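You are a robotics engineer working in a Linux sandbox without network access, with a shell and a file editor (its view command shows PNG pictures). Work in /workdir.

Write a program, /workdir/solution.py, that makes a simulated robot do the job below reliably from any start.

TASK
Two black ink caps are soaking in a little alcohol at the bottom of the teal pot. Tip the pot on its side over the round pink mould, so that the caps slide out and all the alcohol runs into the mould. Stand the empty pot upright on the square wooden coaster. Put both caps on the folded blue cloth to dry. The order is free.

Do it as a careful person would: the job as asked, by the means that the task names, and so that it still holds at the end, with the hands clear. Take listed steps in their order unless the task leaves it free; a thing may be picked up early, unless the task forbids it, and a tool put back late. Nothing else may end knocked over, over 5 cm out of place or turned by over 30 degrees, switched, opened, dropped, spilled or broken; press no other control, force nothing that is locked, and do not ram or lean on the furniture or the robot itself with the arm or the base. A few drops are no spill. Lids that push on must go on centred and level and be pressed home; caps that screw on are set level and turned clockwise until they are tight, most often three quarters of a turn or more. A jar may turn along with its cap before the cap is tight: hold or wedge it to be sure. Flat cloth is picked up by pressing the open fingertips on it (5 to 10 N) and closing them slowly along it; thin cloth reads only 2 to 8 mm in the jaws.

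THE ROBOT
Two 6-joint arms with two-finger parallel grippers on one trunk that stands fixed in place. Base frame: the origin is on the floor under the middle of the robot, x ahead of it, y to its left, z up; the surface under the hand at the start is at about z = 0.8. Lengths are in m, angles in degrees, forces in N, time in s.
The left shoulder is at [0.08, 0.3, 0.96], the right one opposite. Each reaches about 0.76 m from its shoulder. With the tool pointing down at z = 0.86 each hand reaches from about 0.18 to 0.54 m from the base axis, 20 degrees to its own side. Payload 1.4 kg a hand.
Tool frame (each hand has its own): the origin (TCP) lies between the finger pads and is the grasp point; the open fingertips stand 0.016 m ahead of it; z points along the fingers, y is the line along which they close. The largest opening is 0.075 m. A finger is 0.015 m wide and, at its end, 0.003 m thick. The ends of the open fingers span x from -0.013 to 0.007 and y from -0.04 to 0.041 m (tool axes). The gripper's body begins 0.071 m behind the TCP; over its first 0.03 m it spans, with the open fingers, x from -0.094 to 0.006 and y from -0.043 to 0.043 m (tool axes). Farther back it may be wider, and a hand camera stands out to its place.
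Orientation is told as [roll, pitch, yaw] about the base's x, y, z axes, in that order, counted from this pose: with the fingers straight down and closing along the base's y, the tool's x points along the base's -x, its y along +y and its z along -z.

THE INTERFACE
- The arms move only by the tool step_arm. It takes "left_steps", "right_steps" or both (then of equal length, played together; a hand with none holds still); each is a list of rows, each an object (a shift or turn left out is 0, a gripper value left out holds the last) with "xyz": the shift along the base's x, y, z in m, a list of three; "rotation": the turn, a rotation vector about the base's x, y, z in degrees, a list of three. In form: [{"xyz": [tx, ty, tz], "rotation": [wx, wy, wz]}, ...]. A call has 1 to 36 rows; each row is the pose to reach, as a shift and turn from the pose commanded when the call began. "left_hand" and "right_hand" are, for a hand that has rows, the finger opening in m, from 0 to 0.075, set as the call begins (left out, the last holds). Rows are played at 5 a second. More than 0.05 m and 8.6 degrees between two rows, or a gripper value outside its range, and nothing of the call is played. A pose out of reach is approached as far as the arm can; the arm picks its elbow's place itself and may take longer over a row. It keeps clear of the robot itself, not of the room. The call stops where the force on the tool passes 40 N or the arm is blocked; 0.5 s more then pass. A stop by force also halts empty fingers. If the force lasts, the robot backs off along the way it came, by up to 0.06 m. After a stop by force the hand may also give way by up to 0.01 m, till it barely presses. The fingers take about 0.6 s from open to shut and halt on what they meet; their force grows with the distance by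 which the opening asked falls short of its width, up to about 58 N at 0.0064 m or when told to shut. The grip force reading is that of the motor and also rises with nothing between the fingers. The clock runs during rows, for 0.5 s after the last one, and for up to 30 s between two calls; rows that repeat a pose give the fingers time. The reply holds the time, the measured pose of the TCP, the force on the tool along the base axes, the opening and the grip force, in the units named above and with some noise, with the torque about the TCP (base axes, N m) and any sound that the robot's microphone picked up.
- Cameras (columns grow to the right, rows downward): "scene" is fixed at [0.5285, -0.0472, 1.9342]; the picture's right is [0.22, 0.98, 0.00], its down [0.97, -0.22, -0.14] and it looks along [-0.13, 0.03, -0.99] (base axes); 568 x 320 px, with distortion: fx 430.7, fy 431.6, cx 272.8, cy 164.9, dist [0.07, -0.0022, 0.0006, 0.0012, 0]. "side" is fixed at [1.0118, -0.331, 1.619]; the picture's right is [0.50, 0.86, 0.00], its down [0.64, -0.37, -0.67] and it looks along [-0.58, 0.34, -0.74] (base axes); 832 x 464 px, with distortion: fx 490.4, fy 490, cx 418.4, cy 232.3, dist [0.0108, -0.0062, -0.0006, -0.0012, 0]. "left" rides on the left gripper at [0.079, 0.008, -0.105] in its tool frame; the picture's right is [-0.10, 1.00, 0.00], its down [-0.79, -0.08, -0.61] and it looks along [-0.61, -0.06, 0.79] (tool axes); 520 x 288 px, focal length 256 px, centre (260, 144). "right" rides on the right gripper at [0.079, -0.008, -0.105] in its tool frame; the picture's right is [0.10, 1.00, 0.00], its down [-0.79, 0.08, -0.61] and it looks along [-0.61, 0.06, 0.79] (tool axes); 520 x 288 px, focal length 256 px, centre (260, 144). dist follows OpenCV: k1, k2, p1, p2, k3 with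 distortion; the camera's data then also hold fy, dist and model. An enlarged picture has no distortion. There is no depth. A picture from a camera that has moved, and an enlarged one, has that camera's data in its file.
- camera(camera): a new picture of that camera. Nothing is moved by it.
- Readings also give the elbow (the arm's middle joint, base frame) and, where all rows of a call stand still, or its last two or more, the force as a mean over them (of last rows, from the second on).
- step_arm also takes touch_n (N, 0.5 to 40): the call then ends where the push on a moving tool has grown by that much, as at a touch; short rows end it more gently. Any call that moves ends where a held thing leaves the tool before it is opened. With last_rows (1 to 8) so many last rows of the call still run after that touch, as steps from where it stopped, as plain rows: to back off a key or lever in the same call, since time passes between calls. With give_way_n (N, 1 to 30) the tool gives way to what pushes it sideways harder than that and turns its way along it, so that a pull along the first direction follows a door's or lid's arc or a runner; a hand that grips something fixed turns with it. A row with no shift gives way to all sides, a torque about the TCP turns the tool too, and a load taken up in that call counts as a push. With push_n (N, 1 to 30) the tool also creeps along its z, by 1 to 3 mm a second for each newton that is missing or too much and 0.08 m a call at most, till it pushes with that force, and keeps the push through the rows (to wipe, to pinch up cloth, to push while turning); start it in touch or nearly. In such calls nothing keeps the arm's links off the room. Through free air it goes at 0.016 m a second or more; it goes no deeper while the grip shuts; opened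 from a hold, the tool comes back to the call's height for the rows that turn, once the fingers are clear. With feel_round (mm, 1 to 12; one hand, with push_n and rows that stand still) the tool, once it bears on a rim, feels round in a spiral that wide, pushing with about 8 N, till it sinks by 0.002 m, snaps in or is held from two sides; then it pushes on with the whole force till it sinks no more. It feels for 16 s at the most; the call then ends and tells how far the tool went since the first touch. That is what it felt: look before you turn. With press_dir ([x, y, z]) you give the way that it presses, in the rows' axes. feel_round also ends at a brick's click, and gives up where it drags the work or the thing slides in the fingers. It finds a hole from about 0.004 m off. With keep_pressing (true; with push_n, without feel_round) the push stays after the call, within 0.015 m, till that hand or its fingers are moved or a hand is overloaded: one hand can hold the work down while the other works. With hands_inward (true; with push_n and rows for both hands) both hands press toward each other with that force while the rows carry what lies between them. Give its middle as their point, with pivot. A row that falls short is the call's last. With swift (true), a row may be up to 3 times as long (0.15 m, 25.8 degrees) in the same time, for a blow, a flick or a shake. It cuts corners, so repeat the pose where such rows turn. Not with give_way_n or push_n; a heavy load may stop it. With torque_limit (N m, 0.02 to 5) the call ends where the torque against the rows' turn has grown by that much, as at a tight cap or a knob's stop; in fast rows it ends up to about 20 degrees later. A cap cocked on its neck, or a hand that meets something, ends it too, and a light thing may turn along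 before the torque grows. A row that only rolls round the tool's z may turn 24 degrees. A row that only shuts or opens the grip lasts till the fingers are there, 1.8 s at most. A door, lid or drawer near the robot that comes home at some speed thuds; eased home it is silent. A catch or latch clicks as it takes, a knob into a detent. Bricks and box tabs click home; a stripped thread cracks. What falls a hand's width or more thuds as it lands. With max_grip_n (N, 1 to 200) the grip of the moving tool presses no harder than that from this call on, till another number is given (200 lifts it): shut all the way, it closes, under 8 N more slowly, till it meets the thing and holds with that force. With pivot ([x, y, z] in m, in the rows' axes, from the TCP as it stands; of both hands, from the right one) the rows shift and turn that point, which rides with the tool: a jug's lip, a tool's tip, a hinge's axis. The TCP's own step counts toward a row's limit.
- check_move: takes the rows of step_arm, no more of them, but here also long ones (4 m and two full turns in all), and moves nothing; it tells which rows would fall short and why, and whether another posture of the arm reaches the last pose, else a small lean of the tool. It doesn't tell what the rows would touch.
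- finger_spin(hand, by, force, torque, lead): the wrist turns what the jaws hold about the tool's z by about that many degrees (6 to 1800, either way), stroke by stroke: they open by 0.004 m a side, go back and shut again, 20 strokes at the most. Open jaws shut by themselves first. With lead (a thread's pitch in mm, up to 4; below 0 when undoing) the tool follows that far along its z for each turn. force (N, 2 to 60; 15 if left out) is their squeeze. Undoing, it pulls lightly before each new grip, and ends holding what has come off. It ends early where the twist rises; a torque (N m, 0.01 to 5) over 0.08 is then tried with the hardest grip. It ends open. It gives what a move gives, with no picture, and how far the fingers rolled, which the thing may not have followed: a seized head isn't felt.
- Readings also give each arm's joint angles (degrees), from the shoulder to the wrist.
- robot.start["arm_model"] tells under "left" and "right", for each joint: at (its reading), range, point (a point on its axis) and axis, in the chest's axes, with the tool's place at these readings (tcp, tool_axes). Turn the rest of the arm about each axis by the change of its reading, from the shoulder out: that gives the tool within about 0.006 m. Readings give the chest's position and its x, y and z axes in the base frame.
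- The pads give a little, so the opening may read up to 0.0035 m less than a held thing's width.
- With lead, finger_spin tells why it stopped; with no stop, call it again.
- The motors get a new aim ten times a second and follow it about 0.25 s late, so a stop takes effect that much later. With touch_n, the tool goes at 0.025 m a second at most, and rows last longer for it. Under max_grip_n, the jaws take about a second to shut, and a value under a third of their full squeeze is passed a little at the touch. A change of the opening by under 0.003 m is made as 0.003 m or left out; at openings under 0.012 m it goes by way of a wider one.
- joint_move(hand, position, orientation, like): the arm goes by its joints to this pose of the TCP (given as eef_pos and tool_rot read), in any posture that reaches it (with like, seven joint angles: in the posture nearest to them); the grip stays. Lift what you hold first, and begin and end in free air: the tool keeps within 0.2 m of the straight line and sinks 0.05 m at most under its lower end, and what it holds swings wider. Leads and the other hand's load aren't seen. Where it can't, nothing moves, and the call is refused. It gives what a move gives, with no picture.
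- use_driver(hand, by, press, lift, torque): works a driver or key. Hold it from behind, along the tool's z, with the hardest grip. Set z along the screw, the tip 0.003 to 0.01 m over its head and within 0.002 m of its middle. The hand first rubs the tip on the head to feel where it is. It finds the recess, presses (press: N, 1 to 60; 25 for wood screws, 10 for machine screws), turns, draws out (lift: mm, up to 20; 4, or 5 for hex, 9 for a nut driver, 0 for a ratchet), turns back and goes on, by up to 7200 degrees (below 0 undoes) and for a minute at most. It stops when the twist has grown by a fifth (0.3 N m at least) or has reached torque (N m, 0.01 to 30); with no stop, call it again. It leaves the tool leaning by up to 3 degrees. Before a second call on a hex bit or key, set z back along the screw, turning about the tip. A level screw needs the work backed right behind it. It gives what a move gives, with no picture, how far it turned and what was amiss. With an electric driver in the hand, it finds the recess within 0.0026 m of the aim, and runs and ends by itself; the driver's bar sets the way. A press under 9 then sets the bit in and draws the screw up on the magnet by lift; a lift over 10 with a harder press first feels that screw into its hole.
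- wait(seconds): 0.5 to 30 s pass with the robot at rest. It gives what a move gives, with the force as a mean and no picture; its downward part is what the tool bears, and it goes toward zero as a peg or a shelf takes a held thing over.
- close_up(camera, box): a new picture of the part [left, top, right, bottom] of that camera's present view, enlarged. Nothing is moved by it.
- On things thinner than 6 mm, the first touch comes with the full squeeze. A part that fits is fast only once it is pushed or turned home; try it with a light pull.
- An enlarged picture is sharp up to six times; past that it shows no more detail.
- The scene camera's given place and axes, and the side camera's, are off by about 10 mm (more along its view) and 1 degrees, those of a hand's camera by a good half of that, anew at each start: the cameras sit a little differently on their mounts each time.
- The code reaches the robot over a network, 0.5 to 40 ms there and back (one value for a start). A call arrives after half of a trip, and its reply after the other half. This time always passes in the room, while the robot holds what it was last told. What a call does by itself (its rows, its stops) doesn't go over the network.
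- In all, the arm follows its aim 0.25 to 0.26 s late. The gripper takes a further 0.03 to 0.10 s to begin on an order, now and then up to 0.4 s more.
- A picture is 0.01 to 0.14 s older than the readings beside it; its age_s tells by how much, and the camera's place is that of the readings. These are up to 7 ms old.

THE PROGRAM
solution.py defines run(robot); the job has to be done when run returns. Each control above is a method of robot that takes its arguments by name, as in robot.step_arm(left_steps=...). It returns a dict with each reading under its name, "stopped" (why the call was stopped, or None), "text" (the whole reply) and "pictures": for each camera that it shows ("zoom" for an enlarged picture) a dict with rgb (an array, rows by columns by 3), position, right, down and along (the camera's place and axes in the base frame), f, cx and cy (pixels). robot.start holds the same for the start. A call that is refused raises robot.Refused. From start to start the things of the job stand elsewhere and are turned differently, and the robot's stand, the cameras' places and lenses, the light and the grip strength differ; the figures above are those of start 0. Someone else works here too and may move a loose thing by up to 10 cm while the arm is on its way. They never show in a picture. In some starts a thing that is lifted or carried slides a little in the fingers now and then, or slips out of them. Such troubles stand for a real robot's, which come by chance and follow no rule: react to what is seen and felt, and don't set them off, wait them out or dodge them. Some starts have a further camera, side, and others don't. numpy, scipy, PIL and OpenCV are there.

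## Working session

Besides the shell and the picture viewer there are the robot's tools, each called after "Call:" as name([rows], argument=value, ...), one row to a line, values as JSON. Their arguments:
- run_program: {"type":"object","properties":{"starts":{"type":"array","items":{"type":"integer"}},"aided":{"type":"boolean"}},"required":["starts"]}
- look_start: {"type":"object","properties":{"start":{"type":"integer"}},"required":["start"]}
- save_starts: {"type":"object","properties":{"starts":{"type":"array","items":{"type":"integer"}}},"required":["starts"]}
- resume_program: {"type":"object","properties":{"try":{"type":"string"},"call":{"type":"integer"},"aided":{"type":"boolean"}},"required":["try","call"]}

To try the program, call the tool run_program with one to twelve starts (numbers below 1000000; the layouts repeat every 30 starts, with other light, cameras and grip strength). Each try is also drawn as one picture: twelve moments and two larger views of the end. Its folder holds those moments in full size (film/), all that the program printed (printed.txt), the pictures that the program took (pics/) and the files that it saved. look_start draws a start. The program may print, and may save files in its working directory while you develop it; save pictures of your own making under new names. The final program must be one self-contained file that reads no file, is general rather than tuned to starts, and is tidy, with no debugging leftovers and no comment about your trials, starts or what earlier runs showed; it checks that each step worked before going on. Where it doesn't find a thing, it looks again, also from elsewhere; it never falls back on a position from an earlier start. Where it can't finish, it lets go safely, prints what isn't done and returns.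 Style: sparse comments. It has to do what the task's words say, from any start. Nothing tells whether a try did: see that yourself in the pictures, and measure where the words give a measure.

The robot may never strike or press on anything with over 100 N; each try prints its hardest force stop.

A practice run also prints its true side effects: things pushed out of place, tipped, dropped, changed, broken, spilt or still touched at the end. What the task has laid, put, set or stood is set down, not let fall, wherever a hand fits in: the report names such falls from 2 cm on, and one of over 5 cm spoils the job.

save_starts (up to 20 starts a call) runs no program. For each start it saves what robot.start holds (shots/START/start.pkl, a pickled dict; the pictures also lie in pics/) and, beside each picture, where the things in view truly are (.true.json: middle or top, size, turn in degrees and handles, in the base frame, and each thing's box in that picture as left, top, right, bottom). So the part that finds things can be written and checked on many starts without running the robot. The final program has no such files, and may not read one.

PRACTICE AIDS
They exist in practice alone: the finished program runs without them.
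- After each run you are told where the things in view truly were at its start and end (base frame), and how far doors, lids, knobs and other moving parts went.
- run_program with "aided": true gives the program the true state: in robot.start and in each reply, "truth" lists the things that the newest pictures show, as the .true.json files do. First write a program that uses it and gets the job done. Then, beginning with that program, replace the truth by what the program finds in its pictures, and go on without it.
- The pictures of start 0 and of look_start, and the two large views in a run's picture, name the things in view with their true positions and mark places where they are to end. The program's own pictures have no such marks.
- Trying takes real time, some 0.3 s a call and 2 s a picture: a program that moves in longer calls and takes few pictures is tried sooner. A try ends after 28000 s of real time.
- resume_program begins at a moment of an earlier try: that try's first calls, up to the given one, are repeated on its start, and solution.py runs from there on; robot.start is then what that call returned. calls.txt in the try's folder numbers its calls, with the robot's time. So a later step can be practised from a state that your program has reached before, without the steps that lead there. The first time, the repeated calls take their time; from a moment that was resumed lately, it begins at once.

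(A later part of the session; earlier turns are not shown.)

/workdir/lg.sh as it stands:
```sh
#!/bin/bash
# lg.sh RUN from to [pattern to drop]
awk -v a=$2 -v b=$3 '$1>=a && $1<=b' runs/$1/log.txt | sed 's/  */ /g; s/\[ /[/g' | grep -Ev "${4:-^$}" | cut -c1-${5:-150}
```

```bash
cd /workdir && ./lg.sh 011_start10 130 250 'look [sr]|quality|mv l (1[0-9]|[7-9]) ' 170 | sed 's/mv l//; s/ q \[[^]]*\]//' | grep -E 'caps|pick|hover|grip|==|^(15[5-9]|16[0-6]|23[6-9]|24[0-7]) '
```

```text
135 caps mould ['[392, 69, 812, 322, 105] true 105 d [0.9 9.8 -1.4]', '[419, 45, 813, 54, 111] true 105 d [1.4 11.3 0.1]'] of [[0.418, 0.034, 0.813], [0.391, 0.059, 0.813
135 == cap take 210.0
135 pick cost 9.4 room 6.0 w 0.011 [-35. 39. 87. 46. -1. 10.] zrow [-0.14, 0.0, -0.99]
135 pick cost 2.4 room 4.8 w 0.0214 [-35. 42. 82. 52. -17. 77.] zrow [-0.29, 0.0, -0.96]
138 hover [421, 45, 813, 56, 111] true 105 d [2.9 10.8 0.1]
138 pick cost 2.4 room 5.5 w 0.0214 [-35. 42. 83. 50. -16. 71.] zrow [-0.29, 0.0, -0.96]
152 grip True 24.0 5.7
152 == cap lay 241.7
155  1 [418.9 41.2 858. ] err [1. -0.7 1.2] 0.4 w 24.0 F [1.7, -1.5, -1.4]
156  1 [423.6 104.3 861.9] err [1.2 -1.8 4.2] 0.2 w 24.0 F [3.9, -2.0, -1.1]
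157  1 [425.9 171.1 856.1] err [-0.1 0. -1.2] 0.1 w 24.0 F [2.9, -1.4, -0.2]
158  1 [427.9 236.8 857.8] err [-1.5 0.7 0.7] 0.3 w 24.0 F [5.0, -0.8, 0.2]
159  1 [432.9 300.3 858.9] err [-0.1 -0.6 2.1] 0.5 w 24.0 F [0.3, -0.8, -0.8]
160 look left cloth:0.39[-1.9 7. ]
162 surprise cloth 0 True 0.69 [29.6 32.2 -29.3 -0.6 2.9]
163 STOPPED stopped in row 4 (left hand): the held thing left the tool; the commanded pose is now the measured one
163 PRINT Setback: the left arm was stopped: stopped in row 4 (left hand): the held thing left the tool; the commanded pose is now the measured one.
163 == recover
165  1 [431.5 303.3 866.4] err [-2.3 -0.6 -6.4] 1.1 w 0.8 F [1.3, -0.4, -1.9]
166  1 [433.5 309. 887. ] err [1. 0.7 -0.2] 0.3 w 0.8 F [2.4, -0.4, -1.8]
176 caps mould ['[391, 69, 812, 322, 105] true 105 d [0.4 10.1 -0.9]'] of [[0.437, 0.279, 0.829], [0.391, 0.059, 0.813]]
176 == cap take 284.1
176 pick cost 5.7 room 13.6 w 0.011 [-35. 48. 72. 60. 0. 2.] zrow [0.02, 0.0, -1.0]
178 hover [391, 68, 812, 322, 105] true 105 d [-0.1 9.1 -0.9]
178 pick cost 5.7 room 13.3 w 0.011 [-35. 48. 72. 61. 0. 2.] zrow [0.02, 0.0, -1.0]
192 grip True 10.8 11.7
192 == cap lay 311.0
219 caps cloth ['[432, 302, 825, -6, 105] true 105 d [-5.9 9.7 -4.4]'] of [[0.508, 0.34, 0.809], [0.438, 0.292, 0.829]]
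223 caps mould [] of [[0.508, 0.34, 0.809], [0.438, 0.292, 0.829]]
227 caps cloth ['[434, 302, 823, -6, 105] true 105 d [-4.5 10.5 -6.4]'] of [[0.508, 0.34, 0.809], [0.438, 0.292, 0.829]]
231 caps [0.4 0.3] ['[499, 353, 809, 130, 105] true 105 d [-8.9 12.6 -0.4]'] of [[0.508, 0.34, 0.809], [0.438, 0.292, 0.829]]
235 caps [0.5 0.4] ['[501, 352, 809, 126, 105] true 105 d [-6.9 12.1 -0.4]'] of [[0.508, 0.34, 0.809], [0.438, 0.292, 0.829]]
235 == cap take 405.9
235 pick cost 0.2 room 218.5 w 0.0214 [1. 53. 65. 63. 1. 54.] zrow [0.02, 0.0, -1.0]
237 look left mould:0.74[2.7 9.6] cloth:0.31[-8.1 7.6]
237 hover [501, 353, 809, 126, 105] true 105 d [-6.9 12.6 -0.4]
237 pick cost 0.2 room 218.7 w 0.0214 [1. 52. 66. 62. 1. 57.] zrow [0.02, 0.0, -1.0]
238  6 [505.8 348.7 869.2] err [0.1 0.1 -0.2] 0.1 w 35.2 F [2.2, 0.0, 1.3]
239  1 [504.8 350.1 865.3] err [-0.9 2. 4.7] 0.9 w 35.2 F [6.2, 1.0, 4.1]
240  1 [506.7 349.3 864.1] err [1.1 1.9 12.3] 1.0 w 34.8 F [3.1, 0.0, 7.6]
241  1 [507.8 350.1 862. ] err [2.4 3.4 18.8] 1.8 w 34.8 F [1.0, 0.4, 13.1]
242  1 [508.3 350. 860.3] err [2.9 3.3 17.1] 2.0 w 34.8 F [-5.0, 0.2, 17.4]
243  1 [508.7 350.3 859.1] err [3.3 3.6 15.9] 1.7 w 34.8 F [-7.7, -0.7, 21.1]
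244  1 [510. 350.1 857.9] err [4.6 3.3 14.7] 1.6 w 34.8 F [-8.1, 0.9, 25.7]
245  1 [508.2 350.1 851.4] err [2.8 3.4 8.2] 1.2 w 34.8 F [-5.1, -0.9, 28.7]
246  1 [509. 349.7 850.7] err [1.2 0.1 3.9] 0.2 w 34.8 F [-5.3, 0.9, 32.1]
247 STOPPED stopped in row 4 (left hand): the arm was blocked (hand on something outside); the commanded pose is now the measured one
247 PRINT Setback: the left arm was stopped: stopped in row 4 (left hand): the arm was blocked (hand on something outside); the commanded pose is now the measured one.
247 == recover
```

```bash
cd /workdir && wc -l src/*.py && cat src/a_head.py && cat src/d_arm.py
```

```text
  177 src/a_head.py
  207 src/b_vision.py
   92 src/b_vision2.py
  186 src/c_world.py
  120 src/d_arm.py
  176 src/e_pot.py
  176 src/f_caps.py
  216 src/g_job.py
 1350 total
"""Tip the teal pot out over the pink mould, stand it on the coaster, lay the caps on the cloth.

Lengths are in m and angles in degrees unless a comment says otherwise.
"""
from collections import namedtuple
from contextlib import suppress

import cv2
import numpy as np
from scipy.ndimage import map_coordinates
from scipy.spatial.transform import Rotation

TABLE = 0.8
UP = np.array([0.0, 0.0, 1.0])
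WORK_AREA = np.array([[0.2, -0.5], [0.64, 0.52]])

POT_R, POT_H = 0.034, 0.075
MOULD_R, MOULD_INNER, MOULD_H, MOULD_FLOOR = 0.0522, 0.0485, 0.014, 0.004
COASTER_SIDE, COASTER_H = 0.1, 0.012
CLOTH_SIDE, CLOTH_H = 0.163, 0.02
CAP_R, CAP_SKIRT, NOZZLE_R, CAP_TIP_R, CAP_H = 0.0107, 0.014, 0.006, 0.0045, 0.034

Pose = namedtuple("Pose", "p r")
Body = namedtuple("Body", "colour radius height points")


class Setback(Exception):
    """A step went wrong and may be tried again."""


# ---------------------------------------------------------------- geometry

def unit(v):
    return v / np.maximum(np.linalg.norm(v, axis=-1, keepdims=True), 1e-12)


def turn(vector):
    v = np.asarray(vector, float)
    return Rotation.from_rotvec(v.reshape(-1, 3), degrees=True).as_matrix().reshape(v.shape + (3,))


def turn_vector(matrix):
    return Rotation.from_matrix(matrix).as_rotvec(degrees=True)


def about(axis, angle):
    return turn(np.asarray(angle, float)[..., None] * np.eye(3)["xyz".index(axis)])


def apply(pose, points):
    return pose.p[..., None, :] + points @ np.swapaxes(pose.r, -1, -2)


def compose(a, b):
    return Pose(a.p + (a.r @ b.p[..., None])[..., 0], a.r @ b.r)


def inverse(a):
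    return Pose(-a.r.T @ a.p, a.r.T)


def shifted(pose, by):
    return Pose(pose.p + by, pose.r)


def on_table(xy, height=0.0):
    return np.array([xy[0], xy[1], TABLE + height])


def gap(a, b):
    return float(np.hypot(a[0] - b[0], a[1] - b[1]))


def between(a, b, share):
    return Pose(a.p + share * (b.p - a.p), turn(share * turn_vector(b.r @ a.r.T)) @ a.r)


def apart(a, b):
    return float(np.linalg.norm(a.p - b.p)), float(np.linalg.norm(turn_vector(a.r @ b.r.T)))


def pick(poses, i):
    return Pose(poses.p[i], poses.r[i])


def penalty(value, wanted, softness):
    return np.exp(np.clip((wanted - value) / softness, -30, 30))


def grid(*axes):
    return [g.ravel() for g in np.meshgrid(*axes, indexing="ij")]


def prism(radius, low, high, sides=48):
    a = (np.arange(sides) + 0.5) * 2 * np.pi / sides
    return np.array([[radius * np.cos(t), radius * np.sin(t), z] for z in (low, high) for t in a])


BODIES = {
    "mould": Body("pink", MOULD_R, MOULD_H, prism(MOULD_R, 0, MOULD_H)),
    "pot": Body("teal", POT_R, POT_H, prism(POT_R, 0, POT_H)),
    "coaster": Body("wood", COASTER_SIDE / 2, COASTER_H,
                    prism(COASTER_SIDE / np.sqrt(2), 0, COASTER_H, 4)),
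    "cloth": Body("blue", CLOTH_SIDE / 2, CLOTH_H, prism(CLOTH_SIDE / np.sqrt(2), 0, CLOTH_H, 4)),
}
SQUARE = ("coaster", "cloth")


# ---------------------------------------------------------------- arm model

DOWN = np.diag([-1.0, 1.0, -1.0])
UPPER_ARM, FOREARM, ELBOW_BEND, WRIST_LINK = 0.264, 0.2522, 13.8, 0.074
WRIST = np.array([-0.044, 0.0, -0.1663])
JOINT_LOW = np.array([-148, -88, 22, -88, -88, -118.0])
JOINT_HIGH = np.array([148, 118, 175, 88, 88, 118.0])
OPEN, TIP_AHEAD = 0.075, 0.016
LENS = np.array([0.079, 0.0, -0.105])
GAZE = np.array([-0.397, 0.0, 0.918])
FINGERTIPS = np.array([[0.006, -0.0396, TIP_AHEAD], [0.006, 0.0396, TIP_AHEAD]])
SIDES = {"left": 1, "right": -1}


def shoulder(side):
    return np.array([0.06, 0.3 * side, 0.96])


def forward(joints, side):
    q = np.radians(joints)
    upper, pitch = q[..., 1], q[..., 1:4].sum(-1)
    fore = upper + q[..., 2] - np.radians(ELBOW_BEND)
    r = (about("z", joints[..., 0]) @ about("y", np.degrees(pitch))
         @ about("x", -joints[..., 4]) @ about("z", joints[..., 5]))
    out = 0.02 + UPPER_ARM * np.sin(upper) + FOREARM * np.sin(fore) + WRIST_LINK * np.sin(pitch)
    rise = UPPER_ARM * np.cos(upper) + FOREARM * np.cos(fore) + WRIST_LINK * np.cos(pitch)
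    wrist = np.stack([out * np.cos(q[..., 0]), out * np.sin(q[..., 0]), rise], -1)
    return Pose(shoulder(side) + wrist - r @ WRIST, r)


def joints_for(pose, side):
    """Elbow-up solution; out of reach shows as an elbow angle under its range."""
    w = pose.p + pose.r @ WRIST - shoulder(side)
    pan = np.arctan2(w[..., 1], w[..., 0])
    radial = np.stack([np.cos(pan), np.sin(pan), 0 * pan], -1)
    x, z = pose.r[..., 0], pose.r[..., 2]
    swing = np.arcsin(np.clip((z * np.cross(UP, radial)).sum(-1), -1, 1))
    pitch = np.arctan2((z * radial).sum(-1), z[..., 2]) % (2 * np.pi)
    out = np.hypot(w[..., 0], w[..., 1]) - 0.02 - WRIST_LINK * np.sin(pitch)
    rise = w[..., 2] - WRIST_LINK * np.cos(pitch)
    c = (out ** 2 + rise ** 2 - UPPER_ARM ** 2 - FOREARM ** 2) / (2 * UPPER_ARM * FOREARM)
    bend = np.arccos(np.clip(c, -1, 1))
    upper = np.arctan2(out, rise) - np.arctan2(FOREARM * np.sin(bend), UPPER_ARM + FOREARM * np.cos(bend))
    elbow = bend + np.radians(ELBOW_BEND) - 5 * np.maximum(c - 1, 0)
    x0 = radial * np.cos(pitch)[..., None] - UP * np.sin(pitch)[..., None]
    roll = np.arctan2((x * np.cross(z, x0)).sum(-1), (x * x0).sum(-1))
    return np.degrees(np.stack([pan, upper, elbow, pitch - upper - elbow, swing, roll], -1))


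def slack(joints):
    return np.minimum(joints - JOINT_LOW, JOINT_HIGH - joints).min(-1)


def hand_outline(width=OPEN):
    """Outermost points of fingers, body, wrist and camera in the tool frame."""
    half = width / 2
    one_side = [(0.007, half + 0.003, TIP_AHEAD), (-0.009, half + 0.003, TIP_AHEAD),
                (-0.05, half + 0.015, -0.035), (0.007, half + 0.022, -0.06),
                (-0.095, half + 0.022, -0.05), (-0.095, 0.043, -0.1), (0.006, 0.043, -0.1),
                (0.096, 0.018, -0.107), (0.079, 0.018, -0.123), (0.079, 0.018, -0.09)]
    points = np.array(one_side)
    return np.vstack([points, points * [1, -1, 1], prism(0.05, -0.21, -0.15, 8) + WRIST * [1, 0, 0]])


HAND = hand_outline()


def lowest(pose, points=HAND):
    return pose.p[..., 2] + (pose.r[..., 2, :] @ points.T).min(-1) - TABLE


# ---------------------------------------------------------------- arm

CRUISE = 0.11


def attitudes(yaws, leans, sways):
    yaw, lean, sway = grid(yaws, leans, sways)
    return about("z", yaw) @ about("y", -lean) @ about("x", sway) @ DOWN


LOOKS = attitudes(np.arange(-180, 180, 10.0), np.arange(-30, 50, 8.0), np.arange(-56, 57, 8.0))


class Arm:
    """Moves one hand; all poses are true ones, as far as the world knows the arm's errors."""

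    def __init__(self, world, hand):
        self.world, self.hand, self.side = world, hand, SIDES[hand]
        self.held_width = None

    @property
    def pose(self):
        return self.world.corrected(self.hand, read_pose(self.world.reading, self.hand))

    @property
    def width(self):
        return self.world.reading[self.hand + "_gripper_width"]

    @property
    def holding(self):
        return self.held_width is not None and self.width > 0.4 * self.held_width

    def joints(self, pose):
        return joints_for(pose, self.side)

    def strain(self, pose):
        return penalty(slack(self.joints(pose)), 10, 3)

    def follow(self, poses, step=0.035, angle=7.0, **options):
        """Play straight pieces through the poses. Shifts count from the read pose, which keeps the sag out."""
        origin = read_pose(self.world.reading, self.hand)
        path = [origin]
        for pose in poses:
            start, end = path[-1], self.world.corrected(self.hand, pose, -1)
            distance, rotation = apart(start, end)
            count = int(max(distance / step, rotation / angle)) + 1
            path += [between(start, end, (i + 1) / count) for i in range(count)]
        path = path[1:] + path[-1:] * 2
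        for i in range(0, len(path), 36):
            rows = [{"xyz": (pose.p - origin.p).tolist(), "rotation": turn_vector(pose.r @ origin.r.T).tolist()}
                    for pose in path[i:i + 36]]
            stopped = self.world.call("step_arm", **{self.hand + "_steps": rows}, **options)["stopped"]
            origin = path[i + len(rows) - 1]
            if self.held_width and not self.holding:
                self.held_width = None
                raise Setback(f"something slipped out of the {self.hand} hand")
            if stopped:
                raise Setback(f"the {self.hand} arm was stopped: {stopped}")

    def settle(self, target, within=0.002, tries=4):
        """Correct what friction and load leave over."""
        for _ in range(tries):
            distance, rotation = apart(self.pose, target)
            if distance < within and rotation < 700 * within:
                break
            self.follow([target])

    def creep(self, target, step=0.01, within=0.002):
        """Go in a straight line, correcting on the way."""
        start = self.pose
        count = int(apart(start, target)[0] / step) + 1
        for i in range(count):
            self.follow([between(start, target, (i + 1) / count)], step=0.005)
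        self.settle(target, within)

    def travel(self, target):
        """Go by the joints, over everything on the table."""
        start, end = self.joints(self.pose), self.joints(target)
        path = forward(np.linspace(start, end, int(abs(end - start).max() / 10) + 2), self.side)
        lift = np.maximum(CRUISE - lowest(path), 0)
        self.follow([shifted(pick(path, i), UP * lift[i]) for i in range(len(lift))] + [target])

    def glide(self, target):
        """Go level at the present height, the wrist turning the way that its joints allow."""
        start, end = self.pose, self.joints(target)
        for share in (0.25, 0.5, 0.75, 1.0):
            r = forward(self.joints(start) * (1 - share) + end * share, self.side).r
            self.follow([Pose(between(start, target, share).p, r)], step=0.02, angle=6)
        self.settle(target, 0.003)

    def withdraw(self):
        """Draw empty fingers back the way they point, then open them."""
        self.creep(shifted(self.pose, -0.045 * self.pose.r[:, 2]), step=0.016, within=0.01)
        self.fingers(OPEN)

    def fingers(self, width, force=200):
        self.held_width = None
        self.follow([self.pose] * 6, max_grip_n=force, **{self.hand + "_hand": width})

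    def grip(self, force, least, most):
        self.fingers(0.0, force)
        if least < self.width < most:
            self.held_width = self.width
        return self.holding

    def facing(self, target, distance=0.29, wrist=(0, 0)):
        """A pose from which the hand's camera looks down on the target, with the wrist joints near a wish."""
        poses = Pose(target - LOOKS @ (LENS + distance * GAZE), LOOKS)
        cost = self.strain(poses) + penalty(lowest(poses), CRUISE, 0.006) + 5 * (1 + LOOKS[:, 2] @ GAZE)
        return pick(poses, (cost + np.square((self.joints(poses)[:, 4:] - wrist) / 25).sum(1)).argmin())

    def park(self, watching=None):
        spot = np.array([0.28, 0.45 * self.side, 0.98])
        if watching is None:
            return self.travel(Pose(spot, about("z", 30 * self.side) @ DOWN))
        poses = Pose(np.tile(spot + [0, 0, 0.04], (len(LOOKS), 1)), LOOKS)
        aim = (unit(watching - poses.p - LOOKS @ LENS) * (LOOKS @ GAZE)).sum(1)
        return self.travel(pick(poses, (self.strain(poses) - 60 * aim).argmin()))
```

```bash
cd /workdir && cat src/f_caps.py && cat src/g_job.py
```

```text
# ---------------------------------------------------------------- the caps

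CAP_FORCE, HOVER = 9, 0.05
PAD = np.array([-0.002, 0.0, TIP_AHEAD - 0.008])
# Place along the cap from its middle, width there, whether the jaws close along the axis, handicap.
CAP_HOLDS = [(-0.009, 2 * CAP_R, False, 0.0), (0.009, 0.011, False, 1.0), (0.0, CAP_H, True, 2.0)]
PICKS = attitudes(np.arange(-180, 180, 7.5), np.arange(-10, 46, 9.0), np.arange(-21, 22, 7.0))
Pick = namedtuple("Pick", "cost room pose opening width")


def finger_points(opening, width):
    """Both fingers' lower parts, open and on their way in."""
    one = [(x, half + thick * t, TIP_AHEAD - up) for half in (opening / 2, width / 2)
           for up, back, thick in ((0, -0.011, 0.003), (0.01, -0.018, 0.005), (0.022, -0.028, 0.008))
           for x in np.linspace(back, 0.007, 3) for t in (0, 1)]
    return np.vstack([one, np.multiply(one, [1, -1, 1])])


def distance_to_cap(points, cap):
    pose = cap_pose(cap)
    along = (points - pose.p) @ pose.r[:, 2]
    radial = np.linalg.norm(points - pose.p - along[..., None] * pose.r[:, 2], axis=-1)
    skirt = np.hypot((radial - CAP_R).clip(0), (abs(along + (CAP_H - CAP_SKIRT) / 2) - CAP_SKIRT / 2).clip(0))
    return np.minimum(skirt, np.hypot((radial - NOZZLE_R).clip(0), (abs(along) - CAP_H / 2).clip(0)))


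class CapHand:
    """Finds the caps and moves them to the cloth with one arm."""

    def __init__(self, world, arm, watch):
        self.world, self.arm, self.watch = world, arm, watch

    def find(self, middle, radius, distance=0.24, on_cloth=False):
        """The caps on or off the cloth around a place, or the thing of that name, seen from two sides."""
        def wanted(points):
            return (self.world.inset("cloth", points) > 0.012) == on_cloth

        def target():
            xy = self.world.place(middle) if isinstance(middle, str) else middle
            return on_table(xy, self.world.floor(np.asarray(xy)))

        views = []
        for _ in range(4):
            aimed = target()
            self.arm.travel(self.arm.facing(aimed, distance, (0, -45 if len(views) else 45)))
            view = self.world.look(self.arm.hand)[0]
            views = views + [view] if gap(aimed, target()) < 0.012 else []
            if len(views) == 2:
                return CapFinder(views, target(), radius).find(self.world.floor, wanted)
        raise Setback("things keep moving")

    def room(self, points, others):
        """Clearance of finger points from the mould's rim and from other caps."""
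        radial = abs(self.world.inset("mould", points) - (MOULD_R - MOULD_INNER) / 2) - (MOULD_R - MOULD_INNER) / 2
        above = points[..., 2] - TABLE - MOULD_H
        rim = np.hypot(radial.clip(0), above.clip(0)) + np.minimum(np.maximum(radial, above), 0)
        return np.min([rim] + [distance_to_cap(points, other) + 0.002 for other in others], 0).min(-1)

    def best_pick(self, cap, others, turns=PICKS):
        world, pose = self.world, cap_pose(cap)
        axis, floor = pose.r[:, 2], TABLE + world.floor(pose.p)
        picks = []
        for place, width, lengthwise, handicap in CAP_HOLDS:
            slant = np.degrees(np.arcsin(abs(turns[..., 1] @ unit(axis * [1, 1, not lengthwise])).clip(0, 1)))
            slant = 90 - slant if lengthwise else slant
            usable = (slant < 26) & (abs(axis[2]) < 0.6 or not lengthwise)
            if not usable.any():
                continue
            r, slant = turns[usable], slant[usable]
            opening = width + 0.013
            fingers = finger_points(opening, width)
            outward = np.sign(r[..., 0] @ np.r_[pose.p[:2] - world.place("mould"), 0])
            for aside in (0, 0.0025, 0.005):
                poses = Pose(pose.p + place * axis - r @ PAD - (aside * outward)[:, None] * r[..., 0], r)
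                raised = np.maximum(floor + 0.003 - TABLE - lowest(poses, fingers), 0)
                poses = shifted(poses, -(raised / -r[:, 2, 2])[:, None] * r[..., 2])
                way = np.vstack([fingers, fingers[:6] - UP * 0.008, fingers[36:42] - UP * 0.008])
                room = self.room(apply(poses, way), others)
                cost = (handicap + np.square(slant / 14) + np.square(aside / 0.003) + np.square(raised / 0.0025)
                        + np.square(r[:, 2, 1] / 0.2) + np.square(r[:, 2, 0] / 0.6) + penalty(room, 0.005, 0.0012)
                        + self.arm.strain(poses) + self.arm.strain(shifted(poses, -HOVER * r[..., 2]))
                        + penalty(world.headroom(poses, HAND[HAND[:, 2] < -0.03]), 0.01, 0.003))
                i = cost.argmin()
                picks.append(Pick(cost[i], room[i], pick(poses, i), opening, width))
        return min(picks, key=lambda p: p.cost)

    def hover_over(self, pose, cap, others):
        """Look at the caps from just over the grasp; gives them as they are seen from there."""
        arm = self.arm
        hover = shifted(pose, -HOVER * pose.r[:, 2])
        arm.travel(hover)
        arm.settle(hover, 0.003)
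        finder = CapFinder([self.world.look(arm.hand)[0]], cap[:3], 0.05)
        others = [finder.refine(other, [cap], False) for other in others]
        seen = finder.refine(cap, others, False)
        if finder.quality(seen, others) < 0.35 or gap(seen, cap) > 0.012:
            raise Setback("the cap is not where it was")
        return seen, others

    def take(self, caps):
        """Pick up the cap that is easier to get at; gives it as it lay, or None if it had to be freed first."""
        arm = self.arm
        choices = [(cap, [other for other in caps if other is not cap]) for cap in caps]
        chosen, (cap, others) = min(((self.best_pick(*c), c) for c in choices), key=lambda p: p[0].cost)
        if chosen.room < 0.001 and self.world.inset("mould", cap[:3]) > 0:
            return self.rake(cap, others)
        cap, others = self.hover_over(chosen.pose, cap, others)
        chosen = self.best_pick(cap, others, about("z", np.arange(-6, 7, 3.0)) @ chosen.pose.r)
        self.descend(chosen.pose, chosen.opening)
        if not arm.grip(CAP_FORCE, 0.004, chosen.opening - 0.003):
            raise Setback("the fingers missed the cap")
        return cap

    def descend(self, pose, opening):
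        arm = self.arm
        arm.fingers(opening)
        arm.creep(shifted(pose, -0.024 * pose.r[:, 2]), within=0.0012)
        arm.creep(pose, step=0.005, within=0.0012)

    def rake(self, cap, others):
        """Draw a cap off the rim with one of the open fingers."""
        arm, opening = self.arm, 0.04

        def stroke(lying, turns):
            pose = cap_pose(lying)
            skirt = pose.p + CAP_HOLDS[0][0] * pose.r[:, 2]
            inward = unit(np.r_[self.world.place("mould") - skirt[:2], 0])
            poses = Pose(skirt + 0.005 * inward - turns @ PAD, turns)
            lift = MOULD_H + 0.003 - lowest(poses, finger_points(opening, opening))
            poses = shifted(poses, lift[:, None] * UP)
            cost = arm.strain(poses) + np.square(turns[:, 2, 1] / 0.12) - 20 * abs(turns[..., 1] @ inward)
            return pick(poses, cost.argmin()), inward

        pose, _ = stroke(cap, PICKS)
        pose, inward = stroke(self.hover_over(pose, cap, others)[0], pose.r[None])
        self.descend(pose, opening)
        arm.creep(shifted(pose, 0.022 * inward), step=0.005, within=0.003)
        arm.withdraw()

    def lay(self, cap, laid):
        """Carry the held cap low over to the cloth and set it down there, away from one that lies there."""
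        world, arm = self.world, self.arm
        start = arm.pose
        rise = CLOTH_H - max(lowest(cap_pose(cap), np.vstack(CAP_PARTS)), world.floor(cap[:3]))
        spots = np.array([[0.025, 0], [0, -0.025], [-0.025, 0], [0, 0.025]])
        spot = max(spots, key=lambda s: min([gap(world.place("cloth") + s, other) for other in laid] + [0.06]))

        def goal():
            yaws = np.arange(-180, 180, 6.0)
            r = about("z", yaws)
            poses = Pose(np.r_[world.place("cloth") + spot, cap[2] + rise] + r @ (start.p - cap[:3]), r @ start.r)
            cost = arm.strain(poses) + np.square((arm.joints(poses) - arm.joints(start)) / 60).sum(1)
            cost += penalty(self.room(apply(poses, finger_points(0.045, 0.02)), laid), 0.01, 0.003)
            return pick(poses, cost.argmin())

        above = UP * 0.018
        arm.creep(shifted(start, UP * (rise + 0.018)), step=0.012, within=0.004)
        for _ in range(3):
            aimed, pose = world.place("cloth"), goal()
            arm.glide(shifted(pose, above))
            self.watch("cloth")
            if gap(aimed, world.place("cloth")) < 0.015:
                break
        arm.creep(pose, step=0.006)
        self.let_go()

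    def let_go(self):
        arm = self.arm
        if arm.holding:
            height = lowest(arm.pose, FINGERTIPS) - self.world.floor(arm.pose.p)
            if height > 0.022:
                arm.creep(shifted(arm.pose, (0.018 - height) * UP))
            arm.fingers(min(arm.width + 0.014, OPEN))
        arm.withdraw()


# ---------------------------------------------------------------- the job

SEARCH_SPOTS = [(0.45, 0.05), (0.45, -0.25), (0.42, 0.3), (0.55, -0.1), (0.55, 0.18), (0.33, -0.1), (0.33, 0.18)]


class Job:
    def __init__(self, robot):
        self.world = World(robot)
        self.arms = {hand: Arm(self.world, hand) for hand in SIDES}
        self.pot_hands = {hand: PotHand(self.world, arm, self.watch) for hand, arm in self.arms.items()}
        self.cap_hand = CapHand(self.world, self.arms["left"], self.watch)
        self.active, self.holder = None, None
        self.pours, self.laid = 0, []
        self.emptied = self.stood = self.checked = False
        self.home, self.lost_at = None, None

    def use(self, hand, watching=None):
        """Give the table to one hand; the other one stands by."""
        other = "left" if hand == "right" else "right"
        if watching is not None or self.active == other:
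            self.arms[other].park(None if watching is None else on_table(self.world.place(watching)))
        self.active = hand
        return self.arms[hand]

    def overview(self, names=BODIES):
        return {name: fit for camera in self.world.fixed for name, fit in self.world.look(camera, names)[1].items()}

    def watch(self, name):
        hand = "left" if name == "cloth" or self.active == "right" else "right"
        return {**self.world.look(hand, [name])[1], **self.overview([name])}

    def locate(self, name):
        """Make sure of a thing's place, from the fixed cameras or else with the hands'."""
        world = self.world
        if name in self.overview():
            return
        spots = ([world.place(name)] if name in world.known else []) + SEARCH_SPOTS
        for spot in spots:
            arm = self.use("left" if spot[1] > 0.1 else "right")
            arm.travel(arm.facing(on_table(spot), 0.36))
            if name in world.look(arm.hand)[1]:
                return
            world.known.discard(name)
        raise Setback(f"the {name} is not to be seen")

    def prepare(self):
        """Find everything, and learn each arm's errors from views of the mould."""
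        world = self.world
        for arm in self.arms.values():
            arm.park()
        self.overview()
        for name in BODIES:
            if name not in world.known:
                self.locate(name)
        for hand in SIDES:
            arm = self.use(hand)
            for wrist in ((0, 0), (30, 60), (-30, -60)):
                arm.travel(arm.facing(on_table(world.place("mould")), wrist=wrist))
                self.overview()
                world.look(hand)
            world.sight_fingertips(hand)
        self.home = world.place("pot")

    def hold_pot(self, hand, watching):
        if self.holder not in (None, hand):
            self.put_pot_aside()
        self.use(hand, watching)
        if self.holder is None:
            self.locate("pot")
            self.use(hand)
            self.pot_hands[hand].take()
            self.holder, self.stood = hand, False
        return self.pot_hands[hand]

    def put_pot_aside(self):
        world, hand = self.world, self.pot_hands[self.holder]
        spots = self.home + np.column_stack(grid(*[np.linspace(-0.1, 0.1, 11)] * 2))
        free = -np.max([world.inset(name, spots) for name in ("mould", "coaster", "cloth")], 0)
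        spot = spots[(np.linalg.norm(spots - self.home, axis=1) / 0.05 + penalty(free, POT_R + 0.02, 0.005)).argmin()]
        hand.carry(hand.upright(spot, 0.0), self.pours > 0)
        hand.stand(spot, 0.0)
        self.holder = None

    def empty_pot(self):
        lifted, self.world.lifted = self.world.lifted, {"pot"}
        costs = {hand: self.pot_hands[hand].plan()[1] + (hand == "left") * 45 for hand in SIDES}
        self.world.lifted = lifted
        if self.hold_pot(min(costs, key=costs.get), "mould").pour(self.pours > 0 and not self.laid):
            self.pours, self.emptied = self.pours + 1, True

    def stand_pot(self):
        world = self.world
        if self.holder is None:
            self.locate("coaster")
        hand = self.hold_pot("right" if world.place("coaster")[1] < 0.05 else "left", "coaster")
        aimed = world.place("coaster")
        hand.carry(hand.upright(aimed, COASTER_H), True)
        self.watch("coaster")
        if gap(aimed, world.place("coaster")) < 0.012:
            hand.stand(world.place("coaster"), COASTER_H)
            self.holder = None
            hand.arm.travel(hand.arm.facing(on_table(aimed, 0.03), 0.33))
            self.stood = "pot" in world.look(hand.arm.hand)[1] or "pot" in self.overview()
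            self.stood = self.stood and self.pot_centred()

    def pot_centred(self):
        return gap(self.world.place("pot"), self.world.place("coaster")) < 0.014

    def stray_caps(self):
        """Look over the table for a cap that fell or rolled away."""
        world = self.world
        mould, cloth = world.place("mould"), world.place("cloth")
        spots = [(mould + cloth) / 2, mould, cloth] + [mould + 0.13 * np.array(d) for d in ((0, -1), (-1, 0), (1, 0))]
        for spot in ([] if self.lost_at is None else [self.lost_at]) + spots:
            for cap in self.cap_hand.find(spot, 0.13, 0.33):
                caps = self.cap_hand.find(cap[:2], 0.03)
                if caps:
                    return caps
        return []

    def count_laid(self):
        self.laid = self.cap_hand.find("cloth", CLOTH_SIDE / 2 + 0.02, 0.28, on_cloth=True)

    def move_cap(self):
        self.use("left")
        hand = self.cap_hand
        caps = hand.find("mould", MOULD_R)
        if not caps:
            self.count_laid()
            if len(self.laid) == 2:
                return
            caps = self.stray_caps()
        if caps:
            cap = hand.take(caps)
            if cap is not None:
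                hand.lay(cap, self.laid)
                self.count_laid()
        elif self.pours < 3:
            self.emptied = False
        else:
            raise Setback("a cap is not to be found")

    def check_all(self):
        """With the hands clear, see that pot and cloth are still as they were left."""
        cloth = self.world.place("cloth")
        self.clear_hands()
        self.overview()
        self.stood = self.pot_centred()
        if gap(cloth, self.world.place("cloth")) > 0.02:
            self.use("left")
            self.count_laid()
        else:
            self.checked = self.stood

    def recover(self):
        """After a setback: keep hold of the pot, and get any other hand out of the way."""
        if self.active is None:
            return
        arm, hand = self.arms[self.active], self.pot_hands[self.active]
        self.world.call("wait", seconds=1)
        if self.holder and arm.holding:
            return hand.right(self.world.place("mould"))
        self.holder, self.lost_at = None, arm.pose.p[:2]
        low = lowest(arm.pose) < CRUISE / 2
        if not arm.holding:
            arm.held_width = None
        if "pot" in self.world.lifted or (low and arm.pose.r[2, 2] > -0.55):
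            hand.let_go()
        elif low:
            self.cap_hand.let_go()
        arm.fingers(OPEN)
        arm.park()
        self.overview()

    def next_step(self):
        if self.home is None:
            return self.prepare
        if not self.emptied:
            return self.empty_pot
        if not self.stood:
            return self.stand_pot
        if len(self.laid) < 2:
            return self.move_cap
        return None if self.checked else self.check_all

    def clear_hands(self):
        if self.holder:
            self.put_pot_aside()
        for arm in self.arms.values():
            arm.park()
        self.active = None

    def undone(self):
        tasks = [("the pot is not emptied", self.pours > 0), ("the pot is not on the coaster", self.stood),
                 ("not both caps are on the cloth", len(self.laid) == 2)]
        return [text for text, done in tasks if not done]


def run(robot):
    job, setbacks, troubled = Job(robot), 0, False
    for _ in range(40):
        step = job.recover if troubled else job.next_step()
        if step is None or (setbacks > 9 and not troubled):
            break
        try:
            step()
            troubled = False
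        except (Setback, robot.Refused) as trouble:
            print(f"Setback: {trouble}.")
            setbacks, troubled = setbacks + 1, True
    if not job.checked:
        with suppress(Setback, robot.Refused):
            job.clear_hands()
    print("Not done: " + "; ".join(job.undone()) + "." if job.undone() else "Done.")
```

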